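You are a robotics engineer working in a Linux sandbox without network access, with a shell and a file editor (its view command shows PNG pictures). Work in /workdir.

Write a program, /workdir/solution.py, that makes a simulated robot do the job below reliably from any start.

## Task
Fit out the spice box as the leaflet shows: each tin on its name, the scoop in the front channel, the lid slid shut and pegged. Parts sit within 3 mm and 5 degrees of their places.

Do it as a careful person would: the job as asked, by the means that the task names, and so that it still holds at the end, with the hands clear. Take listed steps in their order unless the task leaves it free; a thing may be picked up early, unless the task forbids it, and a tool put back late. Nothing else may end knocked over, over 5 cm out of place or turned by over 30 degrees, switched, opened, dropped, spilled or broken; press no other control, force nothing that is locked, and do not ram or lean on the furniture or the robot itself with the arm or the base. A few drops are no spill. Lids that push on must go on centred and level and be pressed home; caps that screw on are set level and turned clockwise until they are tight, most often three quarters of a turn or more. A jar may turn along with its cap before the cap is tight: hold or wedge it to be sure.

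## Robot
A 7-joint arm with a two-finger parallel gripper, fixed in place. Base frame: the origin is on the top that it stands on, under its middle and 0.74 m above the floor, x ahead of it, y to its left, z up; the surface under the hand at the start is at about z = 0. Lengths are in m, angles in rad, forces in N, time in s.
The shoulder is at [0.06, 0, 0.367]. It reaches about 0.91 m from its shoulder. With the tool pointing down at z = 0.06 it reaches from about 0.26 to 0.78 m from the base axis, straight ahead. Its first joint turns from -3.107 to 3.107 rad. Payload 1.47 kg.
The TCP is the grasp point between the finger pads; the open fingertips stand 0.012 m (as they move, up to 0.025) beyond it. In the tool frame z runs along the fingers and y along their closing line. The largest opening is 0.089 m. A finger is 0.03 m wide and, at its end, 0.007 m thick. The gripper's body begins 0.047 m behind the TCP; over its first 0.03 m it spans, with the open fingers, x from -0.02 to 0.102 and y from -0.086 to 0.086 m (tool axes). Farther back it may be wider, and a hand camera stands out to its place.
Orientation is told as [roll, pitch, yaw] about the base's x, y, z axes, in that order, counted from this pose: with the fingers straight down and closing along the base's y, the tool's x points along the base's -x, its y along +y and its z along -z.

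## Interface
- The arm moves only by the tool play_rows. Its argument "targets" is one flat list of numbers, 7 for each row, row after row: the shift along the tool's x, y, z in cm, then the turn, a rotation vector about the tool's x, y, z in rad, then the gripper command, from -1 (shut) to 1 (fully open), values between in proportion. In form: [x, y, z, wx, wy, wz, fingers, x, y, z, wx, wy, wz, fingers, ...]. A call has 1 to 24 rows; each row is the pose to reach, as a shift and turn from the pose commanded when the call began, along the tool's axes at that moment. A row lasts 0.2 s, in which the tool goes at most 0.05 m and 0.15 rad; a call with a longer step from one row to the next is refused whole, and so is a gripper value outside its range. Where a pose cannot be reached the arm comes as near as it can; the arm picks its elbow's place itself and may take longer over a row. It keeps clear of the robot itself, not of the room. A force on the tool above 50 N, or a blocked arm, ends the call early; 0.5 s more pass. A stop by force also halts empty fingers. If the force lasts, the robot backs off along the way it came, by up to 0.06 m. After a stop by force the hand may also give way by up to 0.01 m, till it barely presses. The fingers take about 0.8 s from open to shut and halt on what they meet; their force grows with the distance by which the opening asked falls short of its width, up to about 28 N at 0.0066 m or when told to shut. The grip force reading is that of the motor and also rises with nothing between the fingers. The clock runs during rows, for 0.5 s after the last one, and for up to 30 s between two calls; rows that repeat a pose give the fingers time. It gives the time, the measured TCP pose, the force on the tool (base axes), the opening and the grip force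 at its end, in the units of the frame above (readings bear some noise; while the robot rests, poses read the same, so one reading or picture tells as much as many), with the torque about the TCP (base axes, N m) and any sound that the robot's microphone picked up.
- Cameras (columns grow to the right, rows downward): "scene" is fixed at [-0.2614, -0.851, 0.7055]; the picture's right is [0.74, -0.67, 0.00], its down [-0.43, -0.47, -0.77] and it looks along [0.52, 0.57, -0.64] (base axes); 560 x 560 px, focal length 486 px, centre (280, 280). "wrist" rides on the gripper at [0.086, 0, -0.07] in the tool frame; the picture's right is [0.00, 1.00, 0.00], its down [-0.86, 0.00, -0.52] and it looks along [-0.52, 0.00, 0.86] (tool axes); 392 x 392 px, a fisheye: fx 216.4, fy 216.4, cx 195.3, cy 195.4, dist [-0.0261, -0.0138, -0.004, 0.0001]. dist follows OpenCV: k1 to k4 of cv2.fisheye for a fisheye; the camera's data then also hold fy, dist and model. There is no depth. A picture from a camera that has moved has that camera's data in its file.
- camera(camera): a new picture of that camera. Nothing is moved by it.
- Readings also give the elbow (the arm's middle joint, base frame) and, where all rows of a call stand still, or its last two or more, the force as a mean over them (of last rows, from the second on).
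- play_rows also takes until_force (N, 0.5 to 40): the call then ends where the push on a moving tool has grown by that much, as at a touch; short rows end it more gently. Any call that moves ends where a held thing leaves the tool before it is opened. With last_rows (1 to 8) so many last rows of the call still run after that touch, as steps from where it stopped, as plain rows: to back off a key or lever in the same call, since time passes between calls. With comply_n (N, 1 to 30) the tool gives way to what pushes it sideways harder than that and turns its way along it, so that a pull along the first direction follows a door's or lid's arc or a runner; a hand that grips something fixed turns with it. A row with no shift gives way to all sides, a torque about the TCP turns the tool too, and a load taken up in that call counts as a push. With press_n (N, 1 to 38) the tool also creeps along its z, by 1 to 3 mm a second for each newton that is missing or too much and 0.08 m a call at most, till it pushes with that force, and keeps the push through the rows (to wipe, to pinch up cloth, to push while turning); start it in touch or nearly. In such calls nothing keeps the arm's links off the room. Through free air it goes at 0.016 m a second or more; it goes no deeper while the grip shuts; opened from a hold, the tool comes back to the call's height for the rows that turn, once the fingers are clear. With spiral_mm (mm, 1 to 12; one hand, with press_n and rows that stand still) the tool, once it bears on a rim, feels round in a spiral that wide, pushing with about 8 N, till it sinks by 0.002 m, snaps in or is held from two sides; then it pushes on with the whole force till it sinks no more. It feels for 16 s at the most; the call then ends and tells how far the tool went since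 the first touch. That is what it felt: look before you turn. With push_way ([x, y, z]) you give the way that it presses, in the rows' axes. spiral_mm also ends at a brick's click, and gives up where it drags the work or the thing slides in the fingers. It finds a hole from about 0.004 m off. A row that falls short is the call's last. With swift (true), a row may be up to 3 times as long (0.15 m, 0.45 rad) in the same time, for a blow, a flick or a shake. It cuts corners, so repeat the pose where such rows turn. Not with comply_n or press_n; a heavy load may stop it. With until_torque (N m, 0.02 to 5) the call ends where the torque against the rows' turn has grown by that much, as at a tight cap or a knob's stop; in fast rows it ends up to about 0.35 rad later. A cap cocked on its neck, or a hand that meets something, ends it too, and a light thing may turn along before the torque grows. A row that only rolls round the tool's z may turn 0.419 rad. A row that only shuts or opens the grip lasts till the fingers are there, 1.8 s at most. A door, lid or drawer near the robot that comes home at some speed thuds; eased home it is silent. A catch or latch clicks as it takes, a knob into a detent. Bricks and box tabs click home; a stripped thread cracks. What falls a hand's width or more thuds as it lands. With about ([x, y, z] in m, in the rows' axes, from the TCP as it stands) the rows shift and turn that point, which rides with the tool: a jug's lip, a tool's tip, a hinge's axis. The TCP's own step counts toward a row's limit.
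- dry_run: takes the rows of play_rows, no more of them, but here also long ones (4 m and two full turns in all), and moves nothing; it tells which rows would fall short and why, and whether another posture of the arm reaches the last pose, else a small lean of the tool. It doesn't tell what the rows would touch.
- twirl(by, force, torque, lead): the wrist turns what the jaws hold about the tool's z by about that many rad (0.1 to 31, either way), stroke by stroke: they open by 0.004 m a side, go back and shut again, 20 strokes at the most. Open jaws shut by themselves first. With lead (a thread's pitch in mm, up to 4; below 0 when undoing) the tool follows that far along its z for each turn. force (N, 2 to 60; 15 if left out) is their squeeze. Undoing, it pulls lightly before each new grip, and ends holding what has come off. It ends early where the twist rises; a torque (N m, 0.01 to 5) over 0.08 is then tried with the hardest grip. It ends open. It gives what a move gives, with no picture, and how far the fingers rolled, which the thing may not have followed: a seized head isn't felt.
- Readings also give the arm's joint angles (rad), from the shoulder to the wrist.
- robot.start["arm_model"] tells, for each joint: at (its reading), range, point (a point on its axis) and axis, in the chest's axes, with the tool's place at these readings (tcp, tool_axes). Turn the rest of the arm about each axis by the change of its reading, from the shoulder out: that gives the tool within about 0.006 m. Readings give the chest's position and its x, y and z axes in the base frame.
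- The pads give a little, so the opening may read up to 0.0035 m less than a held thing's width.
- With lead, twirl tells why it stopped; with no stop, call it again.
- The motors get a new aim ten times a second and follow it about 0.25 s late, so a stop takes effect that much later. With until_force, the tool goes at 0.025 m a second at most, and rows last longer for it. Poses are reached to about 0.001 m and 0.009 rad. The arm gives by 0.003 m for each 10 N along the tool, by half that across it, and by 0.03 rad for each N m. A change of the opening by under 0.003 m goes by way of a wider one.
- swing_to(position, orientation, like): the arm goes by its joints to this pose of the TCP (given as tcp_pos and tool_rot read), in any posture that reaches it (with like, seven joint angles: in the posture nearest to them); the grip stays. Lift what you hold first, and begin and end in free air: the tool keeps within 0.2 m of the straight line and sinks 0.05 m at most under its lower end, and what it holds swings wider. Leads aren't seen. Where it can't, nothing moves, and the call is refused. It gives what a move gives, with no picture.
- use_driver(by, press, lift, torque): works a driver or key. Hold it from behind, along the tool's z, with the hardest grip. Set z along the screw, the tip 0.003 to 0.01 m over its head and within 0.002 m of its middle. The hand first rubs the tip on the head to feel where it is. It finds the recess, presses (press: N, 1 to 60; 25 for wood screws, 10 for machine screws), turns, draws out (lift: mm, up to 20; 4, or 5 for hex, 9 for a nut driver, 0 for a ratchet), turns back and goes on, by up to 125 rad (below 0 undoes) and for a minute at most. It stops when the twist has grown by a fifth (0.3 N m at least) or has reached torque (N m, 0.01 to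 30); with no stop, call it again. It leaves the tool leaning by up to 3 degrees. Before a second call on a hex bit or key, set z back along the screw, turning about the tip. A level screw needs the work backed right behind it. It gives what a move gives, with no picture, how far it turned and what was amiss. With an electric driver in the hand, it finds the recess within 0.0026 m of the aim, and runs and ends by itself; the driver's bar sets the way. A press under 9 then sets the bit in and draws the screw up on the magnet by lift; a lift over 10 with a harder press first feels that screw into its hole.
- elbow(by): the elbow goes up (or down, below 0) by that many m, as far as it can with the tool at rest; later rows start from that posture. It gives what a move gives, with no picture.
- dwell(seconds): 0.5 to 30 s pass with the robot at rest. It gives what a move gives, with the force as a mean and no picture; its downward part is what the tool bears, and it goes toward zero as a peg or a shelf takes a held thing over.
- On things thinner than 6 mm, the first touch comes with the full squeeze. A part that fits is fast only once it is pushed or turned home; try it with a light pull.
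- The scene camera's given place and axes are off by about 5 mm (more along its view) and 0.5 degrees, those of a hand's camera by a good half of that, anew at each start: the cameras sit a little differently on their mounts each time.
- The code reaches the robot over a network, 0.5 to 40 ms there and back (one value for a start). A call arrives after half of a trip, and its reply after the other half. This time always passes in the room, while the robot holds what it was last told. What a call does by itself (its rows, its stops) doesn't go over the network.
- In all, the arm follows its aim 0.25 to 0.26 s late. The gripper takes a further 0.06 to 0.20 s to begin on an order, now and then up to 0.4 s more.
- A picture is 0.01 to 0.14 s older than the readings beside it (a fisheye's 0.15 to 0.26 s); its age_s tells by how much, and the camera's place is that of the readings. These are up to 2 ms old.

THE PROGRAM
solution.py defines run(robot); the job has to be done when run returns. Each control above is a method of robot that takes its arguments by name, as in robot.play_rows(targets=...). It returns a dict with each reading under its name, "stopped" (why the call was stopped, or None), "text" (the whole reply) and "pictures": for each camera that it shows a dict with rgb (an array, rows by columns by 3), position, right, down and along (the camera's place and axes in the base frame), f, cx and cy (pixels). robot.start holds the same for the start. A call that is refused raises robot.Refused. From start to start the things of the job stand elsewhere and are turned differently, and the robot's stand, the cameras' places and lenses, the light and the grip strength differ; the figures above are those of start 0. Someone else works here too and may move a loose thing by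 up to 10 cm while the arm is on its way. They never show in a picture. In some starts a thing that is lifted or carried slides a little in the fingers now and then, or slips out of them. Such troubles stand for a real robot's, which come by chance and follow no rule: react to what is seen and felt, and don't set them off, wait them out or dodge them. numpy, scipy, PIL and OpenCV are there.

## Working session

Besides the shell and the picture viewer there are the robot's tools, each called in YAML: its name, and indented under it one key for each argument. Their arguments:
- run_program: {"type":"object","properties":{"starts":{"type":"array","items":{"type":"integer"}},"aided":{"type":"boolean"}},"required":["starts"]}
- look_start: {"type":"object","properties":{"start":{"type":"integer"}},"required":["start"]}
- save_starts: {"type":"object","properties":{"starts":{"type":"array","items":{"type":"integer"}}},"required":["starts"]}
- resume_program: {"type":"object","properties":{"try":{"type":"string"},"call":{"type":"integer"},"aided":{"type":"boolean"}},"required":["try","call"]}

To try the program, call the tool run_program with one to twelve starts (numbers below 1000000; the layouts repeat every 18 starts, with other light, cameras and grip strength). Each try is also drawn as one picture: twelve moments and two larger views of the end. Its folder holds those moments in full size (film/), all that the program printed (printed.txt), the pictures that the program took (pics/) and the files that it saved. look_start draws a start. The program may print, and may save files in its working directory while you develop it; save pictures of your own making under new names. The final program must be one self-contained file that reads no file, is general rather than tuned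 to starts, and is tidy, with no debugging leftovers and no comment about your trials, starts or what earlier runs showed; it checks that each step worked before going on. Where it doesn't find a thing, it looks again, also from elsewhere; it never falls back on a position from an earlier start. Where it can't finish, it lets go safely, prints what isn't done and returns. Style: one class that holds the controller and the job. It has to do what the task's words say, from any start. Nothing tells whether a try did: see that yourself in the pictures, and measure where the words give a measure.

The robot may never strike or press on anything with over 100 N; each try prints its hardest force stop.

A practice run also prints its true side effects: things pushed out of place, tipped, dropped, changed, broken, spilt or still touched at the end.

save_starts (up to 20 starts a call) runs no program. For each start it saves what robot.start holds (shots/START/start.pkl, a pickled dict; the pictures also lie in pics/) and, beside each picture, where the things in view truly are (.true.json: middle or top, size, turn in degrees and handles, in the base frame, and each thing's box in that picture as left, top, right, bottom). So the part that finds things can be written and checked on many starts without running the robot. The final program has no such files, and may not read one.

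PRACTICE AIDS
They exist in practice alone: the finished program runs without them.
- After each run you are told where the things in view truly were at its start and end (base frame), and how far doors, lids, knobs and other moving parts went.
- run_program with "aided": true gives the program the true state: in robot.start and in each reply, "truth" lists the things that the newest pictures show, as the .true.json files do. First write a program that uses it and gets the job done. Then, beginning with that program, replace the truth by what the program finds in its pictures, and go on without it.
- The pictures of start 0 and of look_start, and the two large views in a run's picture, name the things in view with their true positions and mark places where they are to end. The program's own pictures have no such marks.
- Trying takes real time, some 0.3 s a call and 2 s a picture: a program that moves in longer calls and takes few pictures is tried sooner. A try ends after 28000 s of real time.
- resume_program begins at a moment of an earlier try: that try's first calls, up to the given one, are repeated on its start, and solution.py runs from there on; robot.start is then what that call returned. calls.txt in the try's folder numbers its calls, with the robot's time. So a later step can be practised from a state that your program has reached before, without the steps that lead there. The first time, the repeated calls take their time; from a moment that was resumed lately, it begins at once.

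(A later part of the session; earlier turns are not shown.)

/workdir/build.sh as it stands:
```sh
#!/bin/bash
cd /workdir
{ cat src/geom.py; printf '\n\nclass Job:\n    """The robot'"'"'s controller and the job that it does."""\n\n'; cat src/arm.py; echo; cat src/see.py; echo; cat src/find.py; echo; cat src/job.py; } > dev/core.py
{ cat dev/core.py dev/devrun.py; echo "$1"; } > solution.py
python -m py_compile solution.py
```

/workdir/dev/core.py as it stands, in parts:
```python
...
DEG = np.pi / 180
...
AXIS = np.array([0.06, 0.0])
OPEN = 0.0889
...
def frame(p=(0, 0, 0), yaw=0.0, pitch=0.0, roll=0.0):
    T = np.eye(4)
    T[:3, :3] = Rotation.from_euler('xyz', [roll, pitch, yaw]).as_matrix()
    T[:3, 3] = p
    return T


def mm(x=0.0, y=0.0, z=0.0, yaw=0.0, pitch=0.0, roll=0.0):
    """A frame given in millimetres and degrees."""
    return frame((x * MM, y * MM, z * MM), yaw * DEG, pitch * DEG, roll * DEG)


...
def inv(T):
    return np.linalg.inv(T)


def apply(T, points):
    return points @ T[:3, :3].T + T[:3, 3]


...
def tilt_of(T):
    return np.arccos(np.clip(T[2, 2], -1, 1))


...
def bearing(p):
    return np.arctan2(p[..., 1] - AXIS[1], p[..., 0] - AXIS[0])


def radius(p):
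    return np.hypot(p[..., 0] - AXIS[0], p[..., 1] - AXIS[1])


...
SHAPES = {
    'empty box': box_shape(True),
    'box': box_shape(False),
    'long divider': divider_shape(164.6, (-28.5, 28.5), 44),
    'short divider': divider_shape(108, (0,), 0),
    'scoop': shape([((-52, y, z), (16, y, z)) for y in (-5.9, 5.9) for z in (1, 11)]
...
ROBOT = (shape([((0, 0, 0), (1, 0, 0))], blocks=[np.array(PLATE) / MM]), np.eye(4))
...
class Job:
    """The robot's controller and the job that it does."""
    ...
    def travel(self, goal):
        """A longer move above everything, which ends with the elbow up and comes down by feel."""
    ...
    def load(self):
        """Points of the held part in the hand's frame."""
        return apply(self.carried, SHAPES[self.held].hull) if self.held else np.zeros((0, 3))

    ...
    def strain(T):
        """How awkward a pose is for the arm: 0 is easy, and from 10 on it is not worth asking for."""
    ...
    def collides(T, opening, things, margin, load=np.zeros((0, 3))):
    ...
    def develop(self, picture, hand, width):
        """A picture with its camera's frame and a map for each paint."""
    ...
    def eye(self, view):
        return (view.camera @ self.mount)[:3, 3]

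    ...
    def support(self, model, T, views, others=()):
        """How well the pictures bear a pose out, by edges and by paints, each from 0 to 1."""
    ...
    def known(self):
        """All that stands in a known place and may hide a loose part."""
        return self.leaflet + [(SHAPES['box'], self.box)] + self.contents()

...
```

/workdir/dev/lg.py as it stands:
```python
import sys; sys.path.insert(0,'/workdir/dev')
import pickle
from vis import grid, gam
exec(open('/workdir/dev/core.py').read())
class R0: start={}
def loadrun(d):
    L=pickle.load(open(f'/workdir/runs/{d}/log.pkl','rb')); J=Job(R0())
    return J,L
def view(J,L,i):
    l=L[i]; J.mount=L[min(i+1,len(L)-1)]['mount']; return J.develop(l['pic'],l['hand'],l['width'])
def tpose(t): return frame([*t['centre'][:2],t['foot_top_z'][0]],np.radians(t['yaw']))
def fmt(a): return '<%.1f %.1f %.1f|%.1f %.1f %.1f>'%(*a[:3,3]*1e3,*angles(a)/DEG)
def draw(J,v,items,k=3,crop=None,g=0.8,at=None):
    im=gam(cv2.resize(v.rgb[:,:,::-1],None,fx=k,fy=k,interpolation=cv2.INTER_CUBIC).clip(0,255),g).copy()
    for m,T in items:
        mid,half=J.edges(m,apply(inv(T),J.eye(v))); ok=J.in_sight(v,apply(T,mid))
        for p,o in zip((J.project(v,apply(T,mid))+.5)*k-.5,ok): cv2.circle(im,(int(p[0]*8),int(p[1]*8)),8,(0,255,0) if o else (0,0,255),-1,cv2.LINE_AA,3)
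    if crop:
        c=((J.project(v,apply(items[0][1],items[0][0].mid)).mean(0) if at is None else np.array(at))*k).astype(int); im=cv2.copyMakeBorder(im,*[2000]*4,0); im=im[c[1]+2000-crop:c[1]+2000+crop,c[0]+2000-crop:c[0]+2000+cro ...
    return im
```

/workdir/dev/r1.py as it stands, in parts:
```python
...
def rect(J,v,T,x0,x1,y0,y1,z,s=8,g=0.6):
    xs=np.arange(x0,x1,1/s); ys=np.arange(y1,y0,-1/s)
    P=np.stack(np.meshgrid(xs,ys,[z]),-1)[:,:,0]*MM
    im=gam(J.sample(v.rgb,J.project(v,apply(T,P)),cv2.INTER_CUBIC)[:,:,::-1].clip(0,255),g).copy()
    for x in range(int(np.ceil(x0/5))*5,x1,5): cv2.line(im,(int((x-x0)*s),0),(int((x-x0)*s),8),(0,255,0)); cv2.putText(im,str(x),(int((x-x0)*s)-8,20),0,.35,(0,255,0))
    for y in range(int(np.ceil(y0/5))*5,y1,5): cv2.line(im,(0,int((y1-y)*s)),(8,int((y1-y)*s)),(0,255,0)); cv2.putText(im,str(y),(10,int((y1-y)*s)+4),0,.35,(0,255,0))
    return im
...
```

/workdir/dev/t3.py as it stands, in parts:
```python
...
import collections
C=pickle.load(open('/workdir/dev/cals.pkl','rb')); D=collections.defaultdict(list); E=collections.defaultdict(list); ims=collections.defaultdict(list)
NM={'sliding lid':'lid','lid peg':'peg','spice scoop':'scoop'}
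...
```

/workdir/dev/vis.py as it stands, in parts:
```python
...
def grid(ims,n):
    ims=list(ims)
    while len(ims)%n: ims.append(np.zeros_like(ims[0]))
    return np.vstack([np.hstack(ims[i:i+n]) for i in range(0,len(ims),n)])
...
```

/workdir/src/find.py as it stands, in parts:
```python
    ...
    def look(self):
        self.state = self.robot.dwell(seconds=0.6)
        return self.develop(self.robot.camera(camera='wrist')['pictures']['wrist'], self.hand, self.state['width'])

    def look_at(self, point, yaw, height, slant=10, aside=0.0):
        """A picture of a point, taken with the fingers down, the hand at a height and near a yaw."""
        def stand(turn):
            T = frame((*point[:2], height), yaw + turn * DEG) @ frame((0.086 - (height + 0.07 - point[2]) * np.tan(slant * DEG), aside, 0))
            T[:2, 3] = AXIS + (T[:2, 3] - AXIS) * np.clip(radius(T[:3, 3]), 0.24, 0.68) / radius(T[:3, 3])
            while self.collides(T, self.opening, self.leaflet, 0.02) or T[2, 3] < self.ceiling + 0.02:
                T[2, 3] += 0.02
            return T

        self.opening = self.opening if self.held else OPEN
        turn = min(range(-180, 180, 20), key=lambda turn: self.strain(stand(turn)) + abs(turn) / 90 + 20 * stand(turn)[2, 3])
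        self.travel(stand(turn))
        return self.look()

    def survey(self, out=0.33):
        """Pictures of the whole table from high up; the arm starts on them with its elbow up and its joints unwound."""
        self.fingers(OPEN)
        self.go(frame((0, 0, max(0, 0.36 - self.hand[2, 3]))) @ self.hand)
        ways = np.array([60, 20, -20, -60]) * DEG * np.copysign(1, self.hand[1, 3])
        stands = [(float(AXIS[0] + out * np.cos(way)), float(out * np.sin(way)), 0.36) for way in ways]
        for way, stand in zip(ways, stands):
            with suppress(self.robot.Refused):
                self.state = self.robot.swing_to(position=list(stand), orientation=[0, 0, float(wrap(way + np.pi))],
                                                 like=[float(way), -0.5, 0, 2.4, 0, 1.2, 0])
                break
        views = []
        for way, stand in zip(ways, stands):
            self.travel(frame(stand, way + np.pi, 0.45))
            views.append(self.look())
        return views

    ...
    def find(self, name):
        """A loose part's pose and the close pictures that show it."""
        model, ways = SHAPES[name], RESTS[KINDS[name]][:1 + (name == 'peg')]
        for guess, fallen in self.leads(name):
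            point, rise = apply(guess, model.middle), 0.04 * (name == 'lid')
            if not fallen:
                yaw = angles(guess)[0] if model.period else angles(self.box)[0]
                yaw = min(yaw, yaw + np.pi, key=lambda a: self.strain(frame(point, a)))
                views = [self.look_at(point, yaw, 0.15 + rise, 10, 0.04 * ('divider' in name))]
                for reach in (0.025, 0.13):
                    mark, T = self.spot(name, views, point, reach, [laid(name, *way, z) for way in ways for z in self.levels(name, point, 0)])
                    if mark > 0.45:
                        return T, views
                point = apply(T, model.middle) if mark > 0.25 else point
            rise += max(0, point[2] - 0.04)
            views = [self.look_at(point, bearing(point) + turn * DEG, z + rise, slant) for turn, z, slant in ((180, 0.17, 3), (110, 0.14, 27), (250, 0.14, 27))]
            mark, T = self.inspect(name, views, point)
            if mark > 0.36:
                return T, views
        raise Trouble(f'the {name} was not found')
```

View /workdir/v/a.png

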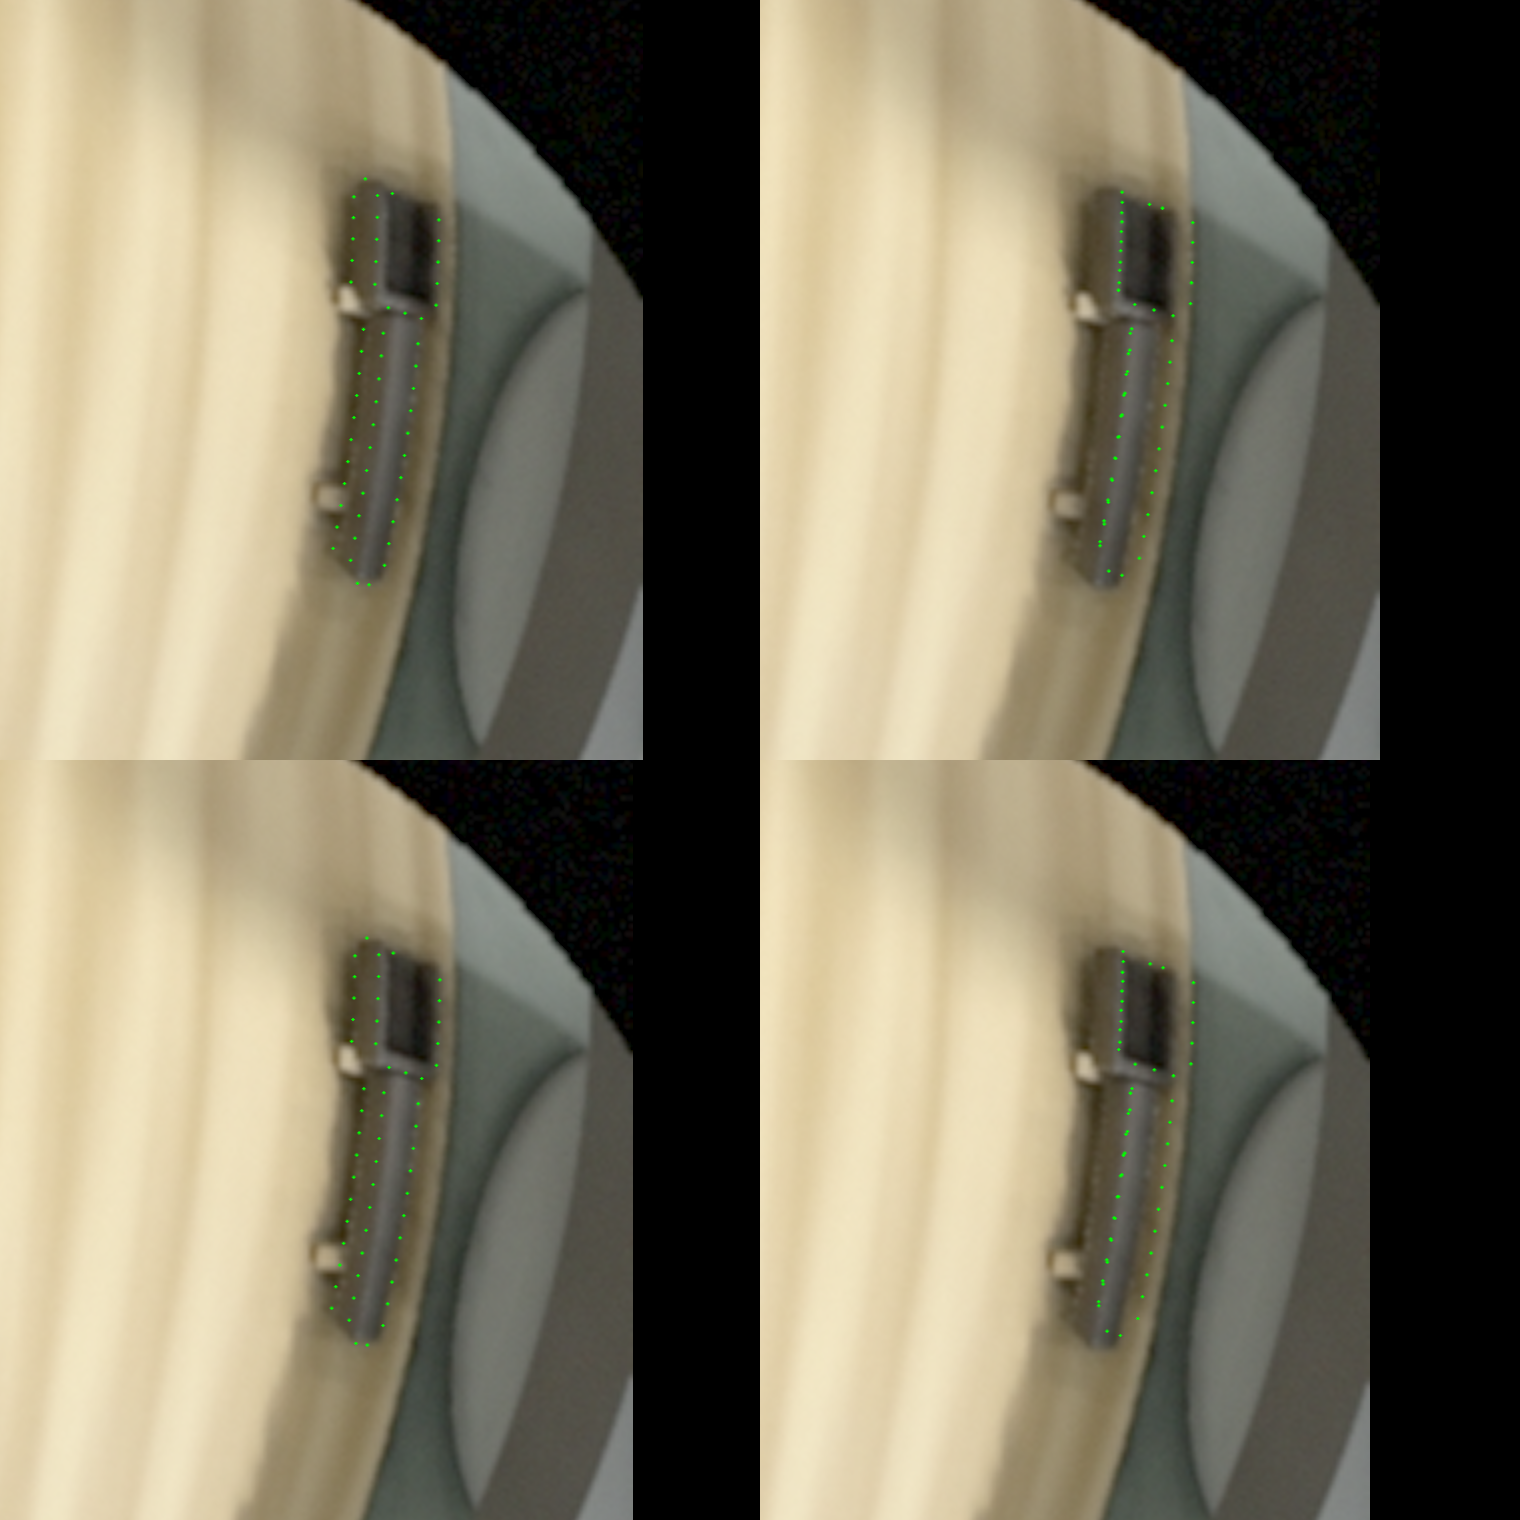

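```bash
cd /workdir && ls shots | tr '\n' ' '; python - <<'E'
import json,glob
for s in range(18,36):
    for f in glob.glob(f'/workdir/shots/{s}/pics/*scene*.true.json') or glob.glob(f'/workdir/shots/{s-18}/pics/*scene*.true.json'):
        d=json.load(open(f)); d=d if isinstance(d,list) else d.get('things',d)
        for t in d:
            if 'scoop' in t['name']: print(s%18,t['centre'],t['yaw'],t.get('tilt'),t.get('foot_top_z'))
E
```

```text
0 1 10 11 12 13 14 15 16 17 2 3 4 5 6 7 8 9 0 [0.165, -0.022, 0.022] -86.0 0 [0.016, 0.028]
1 [0.212, 0.383, 0.022] -88.0 0 [0.016, 0.028]
2 [0.191, 0.566, 0.022] -108.0 0 [0.016, 0.028]
3 [0.176, 0.554, 0.022] -85.0 0 [0.016, 0.028]
4 [0.241, 0.462, 0.022] -101.0 0 [0.016, 0.028]
5 [0.212, 0.445, 0.021] 93.0 13 [0.01, 0.033]
6 [0.581, 0.327, 0.022] -143.0 0 [0.016, 0.028]
7 [0.199, 0.495, 0.022] -74.0 0 [0.016, 0.028]
8 [0.235, 0.552, 0.022] 42.0 0 [0.016, 0.028]
9 [0.224, 0.477, 0.022] -85.0 0 [0.016, 0.028]
10 [0.232, 0.102, 0.022] -90.0 0 [0.016, 0.028]
11 [0.211, 0.543, 0.022] -96.0 0 [0.016, 0.028]
12 [0.238, 0.542, 0.021] -123.0 18 [0.007, 0.035]
13 [0.219, 0.547, 0.022] -94.0 0 [0.016, 0.028]
14 [0.202, 0.547, 0.022] -103.0 0 [0.016, 0.028]
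15 [0.195, 0.512, 0.022] -77.0 0 [0.016, 0.028]
16 [0.105, 0.266, 0.022] -37.0 0 [0.016, 0.028]
17 [0.193, 0.523, 0.022] -99.0 0 [0.016, 0.028]
```

```bash
cd /workdir && python - <<'E'
s=open('src/find.py').read()
old=s[s.index("    def look_at("):s.index("    def survey(")]
new='''    def look_at(self, point, yaw, height, slant=10, aside=0.0):
        """A picture of a point, taken with the hand at a height and near a yaw; close to the robot the hand leans outward."""
        def stand(turn, lean):
            pivot = frame(point, bearing(point))
            T = frame((*point[:2], height), yaw + turn * DEG) @ frame((0.086 - (height + 0.07 - point[2]) * np.tan(slant * DEG), aside, 0))
            T = pivot @ mm(pitch=lean) @ inv(pivot) @ T
            wrist = (T @ mm(z=250))[:3, 3]
            shift = (wrist[:2] - AXIS) * (np.clip(radius(wrist), 0.24, 0.68) / radius(wrist) - 1)
            T[:3, 3] = (*T[:2, 3] + shift, max(height, self.ceiling + 0.02))
            while self.collides(T, self.opening, self.leaflet + [ROBOT], 0.02):
                T[2, 3] += 0.02
            return self.strain(T) + abs(turn) / 90 + lean / 15 + 25 * np.linalg.norm(shift) + 20 * T[2, 3], T

        self.opening = self.opening if self.held else OPEN
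        self.travel(min((stand(*way) for way in product(range(-180, 180, 20), (0, 12, 24))), key=first)[1])
        return self.look()

'''
s=s.replace(old,new)
s=s.replace("""                    if mark > 0.45:
                        return T, views
                point =""","""                    if mark > 0.45:
                        break
                if mark > 0.45 and (name == 'peg' or tilt_of(T) < 0.15):
                    return T, views
                point =""")
open('src/find.py','w').write(s)
E
./build.sh "GIVE_UP=1; RESUME=('019_start0',448)"
```

```text
(no output)
```

resume_program:
  try: "019_start0"
  call: 448

```text
start 0: the program ran to its end; ended at 664 s after 18 calls; force stops 0; side effects: none; picture: runs/025_start0/film.png
truly, at the start (base frame, m): spice box middle [0.28, -0.307, 0.035], turned -90.0 degrees; long divider middle [0.301, -0.572, 0.032], turned -90.0 degrees; short divider middle [0.361, -0.502, 0.032], turned -90.0 degrees; short divider middle [0.36, -0.642, 0.032], turned -90.0 degrees; turmeric tin middle [0.25, -0.016, 0.033], turned -70.0 degrees; chilli tin middle [0.341, -0.092, 0.033], turned -88.0 degrees; cumin tin middle [0.244, 0.066, 0.033], turned -79.0 degrees; kokum tin middle [0.335, -0.01, 0.033], turned -97.0 degrees; salt tin middle [0.248, -0.112, 0.033], turned -107.0 degrees; coriander tin middle [0.329, 0.072, 0.033], turned -106.0 degrees; spice scoop middle [0.165, -0.022, 0.022], turned -86.0 degrees; sliding lid middle [0.164, -0.547, 0.024], turned -90.0 degrees; lid peg middle [0.155, -0.681, 0.029], turned -90.0 degrees; spice box leaflet middle [0.566, -0.187, 0.133], turned -94.0 degrees; tin board middle [0.26, -0.015, 0.008], turned -86.0 degrees
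truly, at the end (base frame, m): spice box middle [0.281, -0.307, 0.035], turned -90.0 degrees; long divider middle [0.297, -0.304, 0.032], turned -90.0 degrees; short divider middle [0.298, -0.332, 0.032], turned 0.0 degrees; short divider middle [0.298, -0.276, 0.032], turned 0.0 degrees; turmeric tin middle [0.326, -0.247, 0.033], turned -85.0 degrees; chilli tin middle [0.324, -0.305, 0.033], turned -94.0 degrees; cumin tin middle [0.326, -0.362, 0.033], turned -85.0 degrees; kokum tin middle [0.269, -0.247, 0.033], turned -93.0 degrees; salt tin middle [0.269, -0.305, 0.033], turned -83.0 degrees; coriander tin middle [0.27, -0.36, 0.033], turned -94.0 degrees; spice scoop middle [0.165, -0.022, 0.022], turned -86.0 degrees; sliding lid middle [0.164, -0.547, 0.024], turned -90.0 degrees; lid peg middle [0.155, -0.681, 0.029], turned -90.0 degrees; tin board middle [0.26, -0.015, 0.008], turned -86.0 degrees; spice box leaflet middle [0.566, -0.187, 0.133], turned -94.0 degrees
Mishap: row 1 steps farther than a row can; nothing moved.
fitted 9
```

```bash
cd /workdir && cat runs/025_start0/notes.txt | cut -c1-520 | head -40
```

```text
 610 c448 v-1 POINT 9
 610 c448 v-1 guess scoop 0.41 <163.0 -21.0 10.0|-84.9 0.0 0.0>
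 610 c448 v-1 guess scoop 0.27 <370.0 -291.0 10.0|89.0 0.0 0.0>
 621 c452 v0 spot scoop 0.6 <163.2 -21.9 13.3|-86.0 0.1 -19.6>
 636 c463 v3 inspect scoop 0.49 <170.9 -28.6 36.6|-84.9 -2.3 -165.4>
 636 c463 v3 regrasp 5.0 <-14.6 -18.6 -3.1|171.0 -4.4 -115.7> 0.012 0.0273
 664 c466 v3 TROUBLE row 1 steps farther than a row can; nothing moved
 664 c466 v3 POINT 9
```

```bash
cd /workdir && cat > dev/t1.py <<'E'
exec(open('/workdir/dev/lg.py').read())
import time,warnings; warnings.filterwarnings('ignore',message='Gimbal')
J,L=loadrun('025_start0'); J.note=lambda *a:0
P=pickle.load(open('runs/025_start0/points.pkl','rb'))[448]
J.box=P['box']; J.boards=P['boards']; J.leaflet=[(SHAPES['leaflet'],T) for T in P['leaf']]
m=SHAPES['scoop']; ims=[]
for k in range(4):
    V=view(J,L,k); print(fmt(V.hand), np.round(J.eye(V),3))
    for T in (mm(165,-22,16,-86),mm(163.2,-21.9,13.3,-86,0,-19.6),mm(170.9,-28.6,36.6,-84.9,-2.3,-165.4)):
        print(np.round(J.support(m,T,[V],J.known()),2),end=' ')
    print()
    ims.append(draw(J,V,[(m,mm(165,-22,16,-86))],k=4,crop=350,g=0.55))
cv2.imwrite('v/a.png',grid(ims,2))
E
python dev/t1.py; tail -8 runs/025_start0/calls.txt | cut -c1-250
```

```text
<213.8 17.9 150.5|93.3 -6.8 23.5> [ 0.248 -0.071  0.202]
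[0.55 0.29] [0.9  0.77] [0.71 0.49] 
<205.1 35.7 169.3|106.0 -12.0 21.2> [ 0.257 -0.048  0.214]
[0.63 0.5 ] [0.77 0.67] [0.72 0.83] 
<214.4 -42.1 139.7|96.8 -7.9 22.7> [ 0.254 -0.129  0.19 ]
[0.54 0.18] [0.57 0.56] [0.78 0.96] 
<220.0 -22.3 138.9|-120.3 -7.8 -22.7> [0.287 0.046 0.191]
[0.67 0.78] [0.2  0.82] [0.43 0.45] 
458 628.5 s dwell
459 628.5 s camera
460 633.3 s play_rows
461 635.4 s play_rows
462 636.5 s dwell
463 636.6 s camera
464 659.4 s dry_run
465 663.6 s play_rows
```

View /workdir/v/a.png

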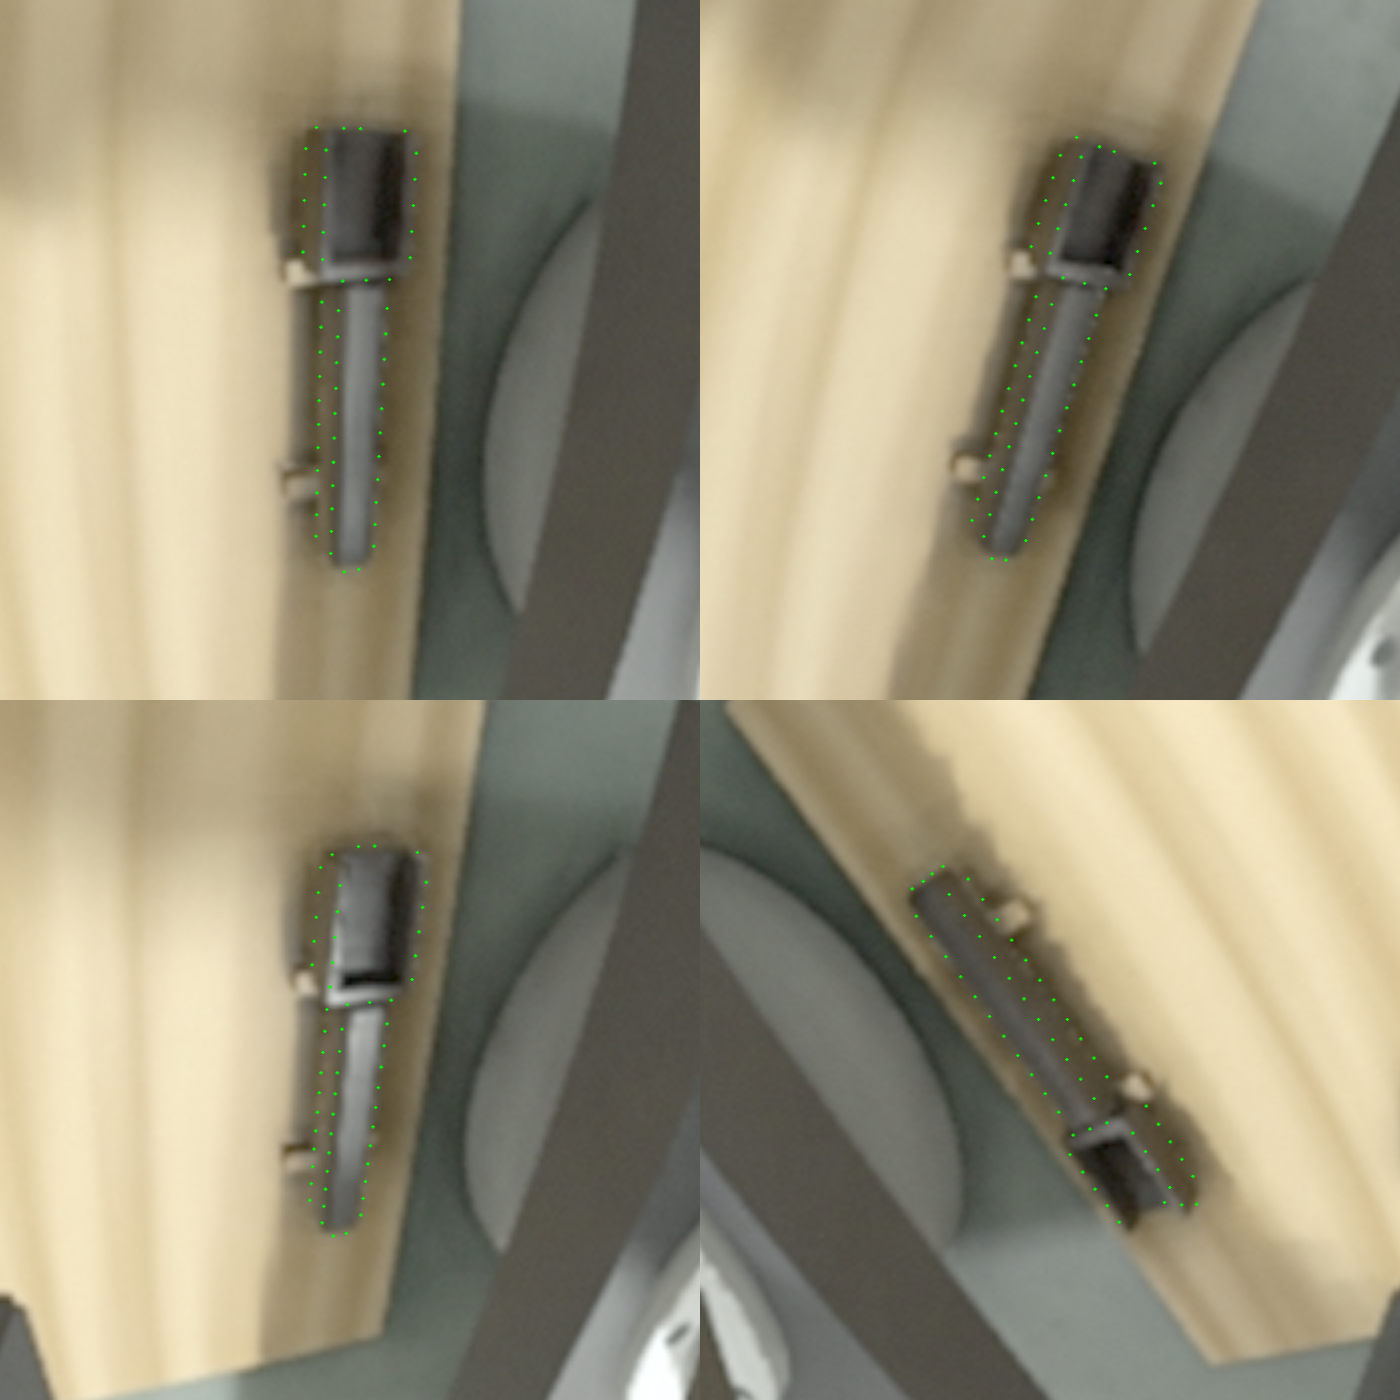

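```bash
cd /workdir && cat dev/ds.py; cat dev/r1.py; ls dev
```

```text
import sys,glob,pickle; sys.path.insert(0,'/workdir/dev')
from vis import *
def load(s):
    f=sorted(glob.glob(f'/workdir/runs/01[012]_start{s}/log.pkl'))[-1]
    return pickle.load(open(f,'rb'))
exec(open('/workdir/dev/lg.py').read())
def rect(J,v,T,x0,x1,y0,y1,z,s=8,g=0.6):
    xs=np.arange(x0,x1,1/s); ys=np.arange(y1,y0,-1/s)
    P=np.stack(np.meshgrid(xs,ys,[z]),-1)[:,:,0]*MM
    im=gam(J.sample(v.rgb,J.project(v,apply(T,P)),cv2.INTER_CUBIC)[:,:,::-1].clip(0,255),g).copy()
    for x in range(int(np.ceil(x0/5))*5,x1,5): cv2.line(im,(int((x-x0)*s),0),(int((x-x0)*s),8),(0,255,0)); cv2.putText(im,str(x),(int((x-x0)*s)-8,20),0,.35,(0,255,0))
    for y in range(int(np.ceil(y0/5))*5,y1,5): cv2.line(im,(0,int((y1-y)*s)),(8,int((y1-y)*s)),(0,255,0)); cv2.putText(im,str(y),(10,int((y1-y)*s)+4),0,.35,(0,255,0))
    return im
if __name__=='__main__':
    J,L=loadrun('019_start1'); ims=[]
    for i in (55,56):
        v=view(J,L,i); T=L[i]['hand']@L[i]['gripped']
        ims+=[rect(J,v,T,-105,-70,55,90,5,10),rect(J,v,T,-105,-70,-90,-55,5,10)]
    # box porch from nearest views
    for y0,y1 in ((55,90),(-90,-55)):
        c=np.array([.088,(y0+y1)/2e3,.069]); d=[]
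        for i,l in enumerate(L[:55]):
            if l['box'] is None: continue
            v=view(J,L,i); B=L[i+1]['box']; p=apply(B,c)
            if J.in_sight(v,p[None])[0]: d.append((np.linalg.norm(J.eye(v)-p),i))
        for _,i in sorted(d)[:4]:
            v=view(J,L,i); print(i,np.round(apply(inv(L[i+1]['box']),J.eye(v))*1e3)); ims.append(rect(J,v,L[i+1]['box'],68,103,y0,y1,69,10))
    cv2.imwrite('v/a.png',grid(ims,4))
ba0.py
base.py
c1.py
cal0.npy
cals.pkl
core.py
devrun.py
ds.py
e1.py
e2.py
e3.py
e4.py
e5.py
e6.py
e7.py
exp1.py
exp2.py
exp3.py
g1.py
g2.py
g9.pkl
geo.py
h1.py
i1.py
kin.py
lay.py
lg.py
m1.py
o1.py
o2.py
o3.py
off.py
p.py
r1.py
r2.py
s1.py
s2.py
sol_013.py
t1.py
t2.py
t3.py
t4.py
vis.py
```

```bash
cd /workdir && cat dev/off.py; python - <<'E'
import sys; sys.path.insert(0,'/workdir/dev')
from ds import *
L=load(23); print(type(L),len(L)); 
for l in L[:40]: print({k:(v if k in('tag',) else '') for k,v in l.items()})
E
```

```text
import sys,time; sys.path.insert(0,'/workdir/dev')
from ds import load, grid, gam, pickle
exec(open('/workdir/src/geom.py').read()+'\nclass See:\n'+open('/workdir/src/see.py').read())
def setup(s):
    L,T=load(s); J=See(); J.mount=np.eye(4)
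    V=[J.develop(l['pic'],l['hand'],l['width']) for l in L]
    for v,l in zip(V,L): v.tag=l['tag']
    return J,V,T
def tpose(t): return frame([*t['centre'][:2],t['foot_top_z'][0]],np.radians(t['yaw']))
def err(T,t,per=360):
    D=T[:3,3]-tpose(t)[:3,3]; a=(np.degrees(angles(T)[0])-t['yaw']+per/2)%per-per/2 if per else 0
    return '(%.1f %.1f %.1f|%.1f)'%(*D*1e3,a)
def draw(J,v,items,k=3,crop=None,g=0.8):
    im=gam(cv2.resize(v.rgb[:,:,::-1],None,fx=k,fy=k,interpolation=cv2.INTER_CUBIC).clip(0,255),g).copy()
    for m,T in items:
        mid,half=J.edges(m,apply(inv(T),J.eye(v))); ok=J.in_sight(v,apply(T,mid))
        for p,o in zip((J.project(v,apply(T,mid))+.5)*k-.5,ok): cv2.circle(im,(int(p[0]*8),int(p[1]*8)),8,(0,255,0) if o else (0,0,255),-1,cv2.LINE_AA,3)
    if crop:
        c=((J.project(v,apply(items[0][1],items[0][0].mid)).mean(0))*k).astype(int); im=cv2.copyMakeBorder(im,*[2000]*4,0); im=im[c[1]+2000-crop:c[1]+2000+crop,c[0]+2000-crop:c[0]+2000+crop]
    return im
<class 'tuple'> 2Traceback (most recent call last):
  File "<stdin>", line 4, in <module>
AttributeError: 'list' object has no attribute 'items'
```

```bash
cd /workdir && python - <<'E'
import sys; sys.path.insert(0,'/workdir/dev')
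from ds import *
L,T=load(23); print([l['tag'] for l in L]); print(type(T), list(T)[:3] if isinstance(T,dict) else T[0])
c=pickle.load(open('dev/cals.pkl','rb')); print(type(c), list(c)[:20] if isinstance(c,dict) else len(c)); print(c[23] if isinstance(c,dict) else c[0])
E
cat dev/h1.py | head -40
```

```text
['survey', 'survey', 'survey', 'survey', 'box', 'box', 'box', 'box', 'box', 'cumin tin', 'cumin tin', 'turmeric tin', 'turmeric tin', 'spice scoop', 'spice scoop', 'salt tin', 'salt tin', 'short divider', 'short divider', 'sliding lid', 'sliding lid', 'long divider', 'long divider', 'short divider', 'short divider', 'lid peg', 'lid peg']
<class 'list'> {'name': 'spice box', 'centre': [0.274, 0.172, 0.035], 'size': [0.191, 0.161, 0.069], 'yaw': -96.0, 'tilt': 0, 'foot_top_z': [0.0, 0.069]}
<class 'dict'> [18, 19, 20, 21, 22, 23, 24, 25, 26, 27, 28, 29, 30, 31, 32, 33, 34, 35]
(array([[ 9.99992787e-01,  1.10332170e-03,  3.63450292e-03,
         2.22729577e-03],
       [-1.12425089e-03,  9.99982771e-01,  5.76147124e-03,
         3.55623053e-04],
       [-3.62808354e-03, -5.76551577e-03,  9.99976798e-01,
         5.94010148e-04],
       [ 0.00000000e+00,  0.00000000e+00,  0.00000000e+00,
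         1.00000000e+00]]), array([[-0.10932128,  0.99400647,  0.        ,  0.27378032],
       [-0.99400647, -0.10932128,  0.        ,  0.17176859],
       [ 0.        ,  0.        ,  1.        ,  0.        ],
       [ 0.        ,  0.        ,  0.        ,  1.        ]]))
exec(open('/workdir/dev/lg.py').read())
J,_=loadrun('015_start16')
J.note=lambda *a: print(' '.join(fmt(x) if isinstance(x,np.ndarray) and x.shape==(4,4) else str(x) for x in a[1:]))
for run in sys.argv[1:]:
    _,L=loadrun(run)
    for i,l in enumerate(L):
        if l['held'] and 'divider' not in l['held']:
            v=view(J,L,i); J.held=l['held']; J.gripped=l.get('gripped',l['carried']); J.check_hold(v)
```

```bash
cd /workdir && cat > dev/sc.py <<'E'
exec(open('/workdir/dev/r1.py').read().split("if __name__")[0])
import warnings,time; warnings.filterwarnings('ignore',message='Gimbal')
from ds import load
CAL=pickle.load(open('/workdir/dev/cals.pkl','rb'))
def dsviews(tag):
    for s in range(18,36):
        L,T=load(s); J=Job(R0()); J.note=lambda *a:0; J.mount,J.box=CAL[s]
        V=[J.develop(l['pic'],l['hand'],l['width']) for l in L if l['tag']==tag]
        if V: yield s,J,V,[t for t in T if t['name']==tag]
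if __name__=='__main__':
    ims=[]
    for s,J,V,ts in dsviews('spice scoop'):
        t=ts[0]; T=frame([*t['centre'][:2],0.016],np.radians(t['yaw']))
        print(s%18,[np.round(apply(inv(T),J.eye(v))*1e3) for v in V])
        im=rect(J,V[0],T,-65,65,-20,20,12,4); cv2.putText(im,str(s%18),(30,50),0,.7,(0,0,255),2); ims.append(im)
    cv2.imwrite('v/a.png',grid(ims,3))
E
python dev/sc.py
```

```text
0 [array([ 45., 163., 255.])]
1 [array([-25.,   2., 199.]), array([-83.,   2., 165.])]
2 [array([-25.,   2., 205.]), array([-83.,   0., 169.])]
3 [array([-25.,  -1., 198.]), array([-82.,   2., 163.])]
4 [array([-26.,   2., 202.]), array([-85.,   3., 165.])]
5 [array([ 29.,  -2., 203.]), array([ 85.,  -0., 169.])]
6 [array([-28.,   1., 208.]), array([-87.,   2., 172.])]
7 [array([-25.,  -0., 208.]), array([-87.,   1., 172.])]
8 [array([ 25.,  -0., 202.]), array([ 88.,  -3., 166.])]
9 [array([-32.,  -3., 204.]), array([-90.,  -1., 169.])]
10 [array([-48.,  63., 204.]), array([-108.,   38.,  168.])]
11 [array([-28.,  -1., 203.]), array([-89.,  -1., 169.])]
12 [array([-25.,   2., 202.]), array([-84.,   1., 165.])]
13 [array([-30.,   1., 203.]), array([-90.,  -0., 169.])]
14 [array([-25.,  -0., 200.]), array([-84.,   1., 165.])]
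15 [array([-24.,  -3., 199.]), array([-81.,  -1., 165.])]
16 [array([-27.,  -1., 206.]), array([-83.,  -4., 169.])]
17 [array([-26.,   1., 205.]), array([-86.,   2., 169.])]
```

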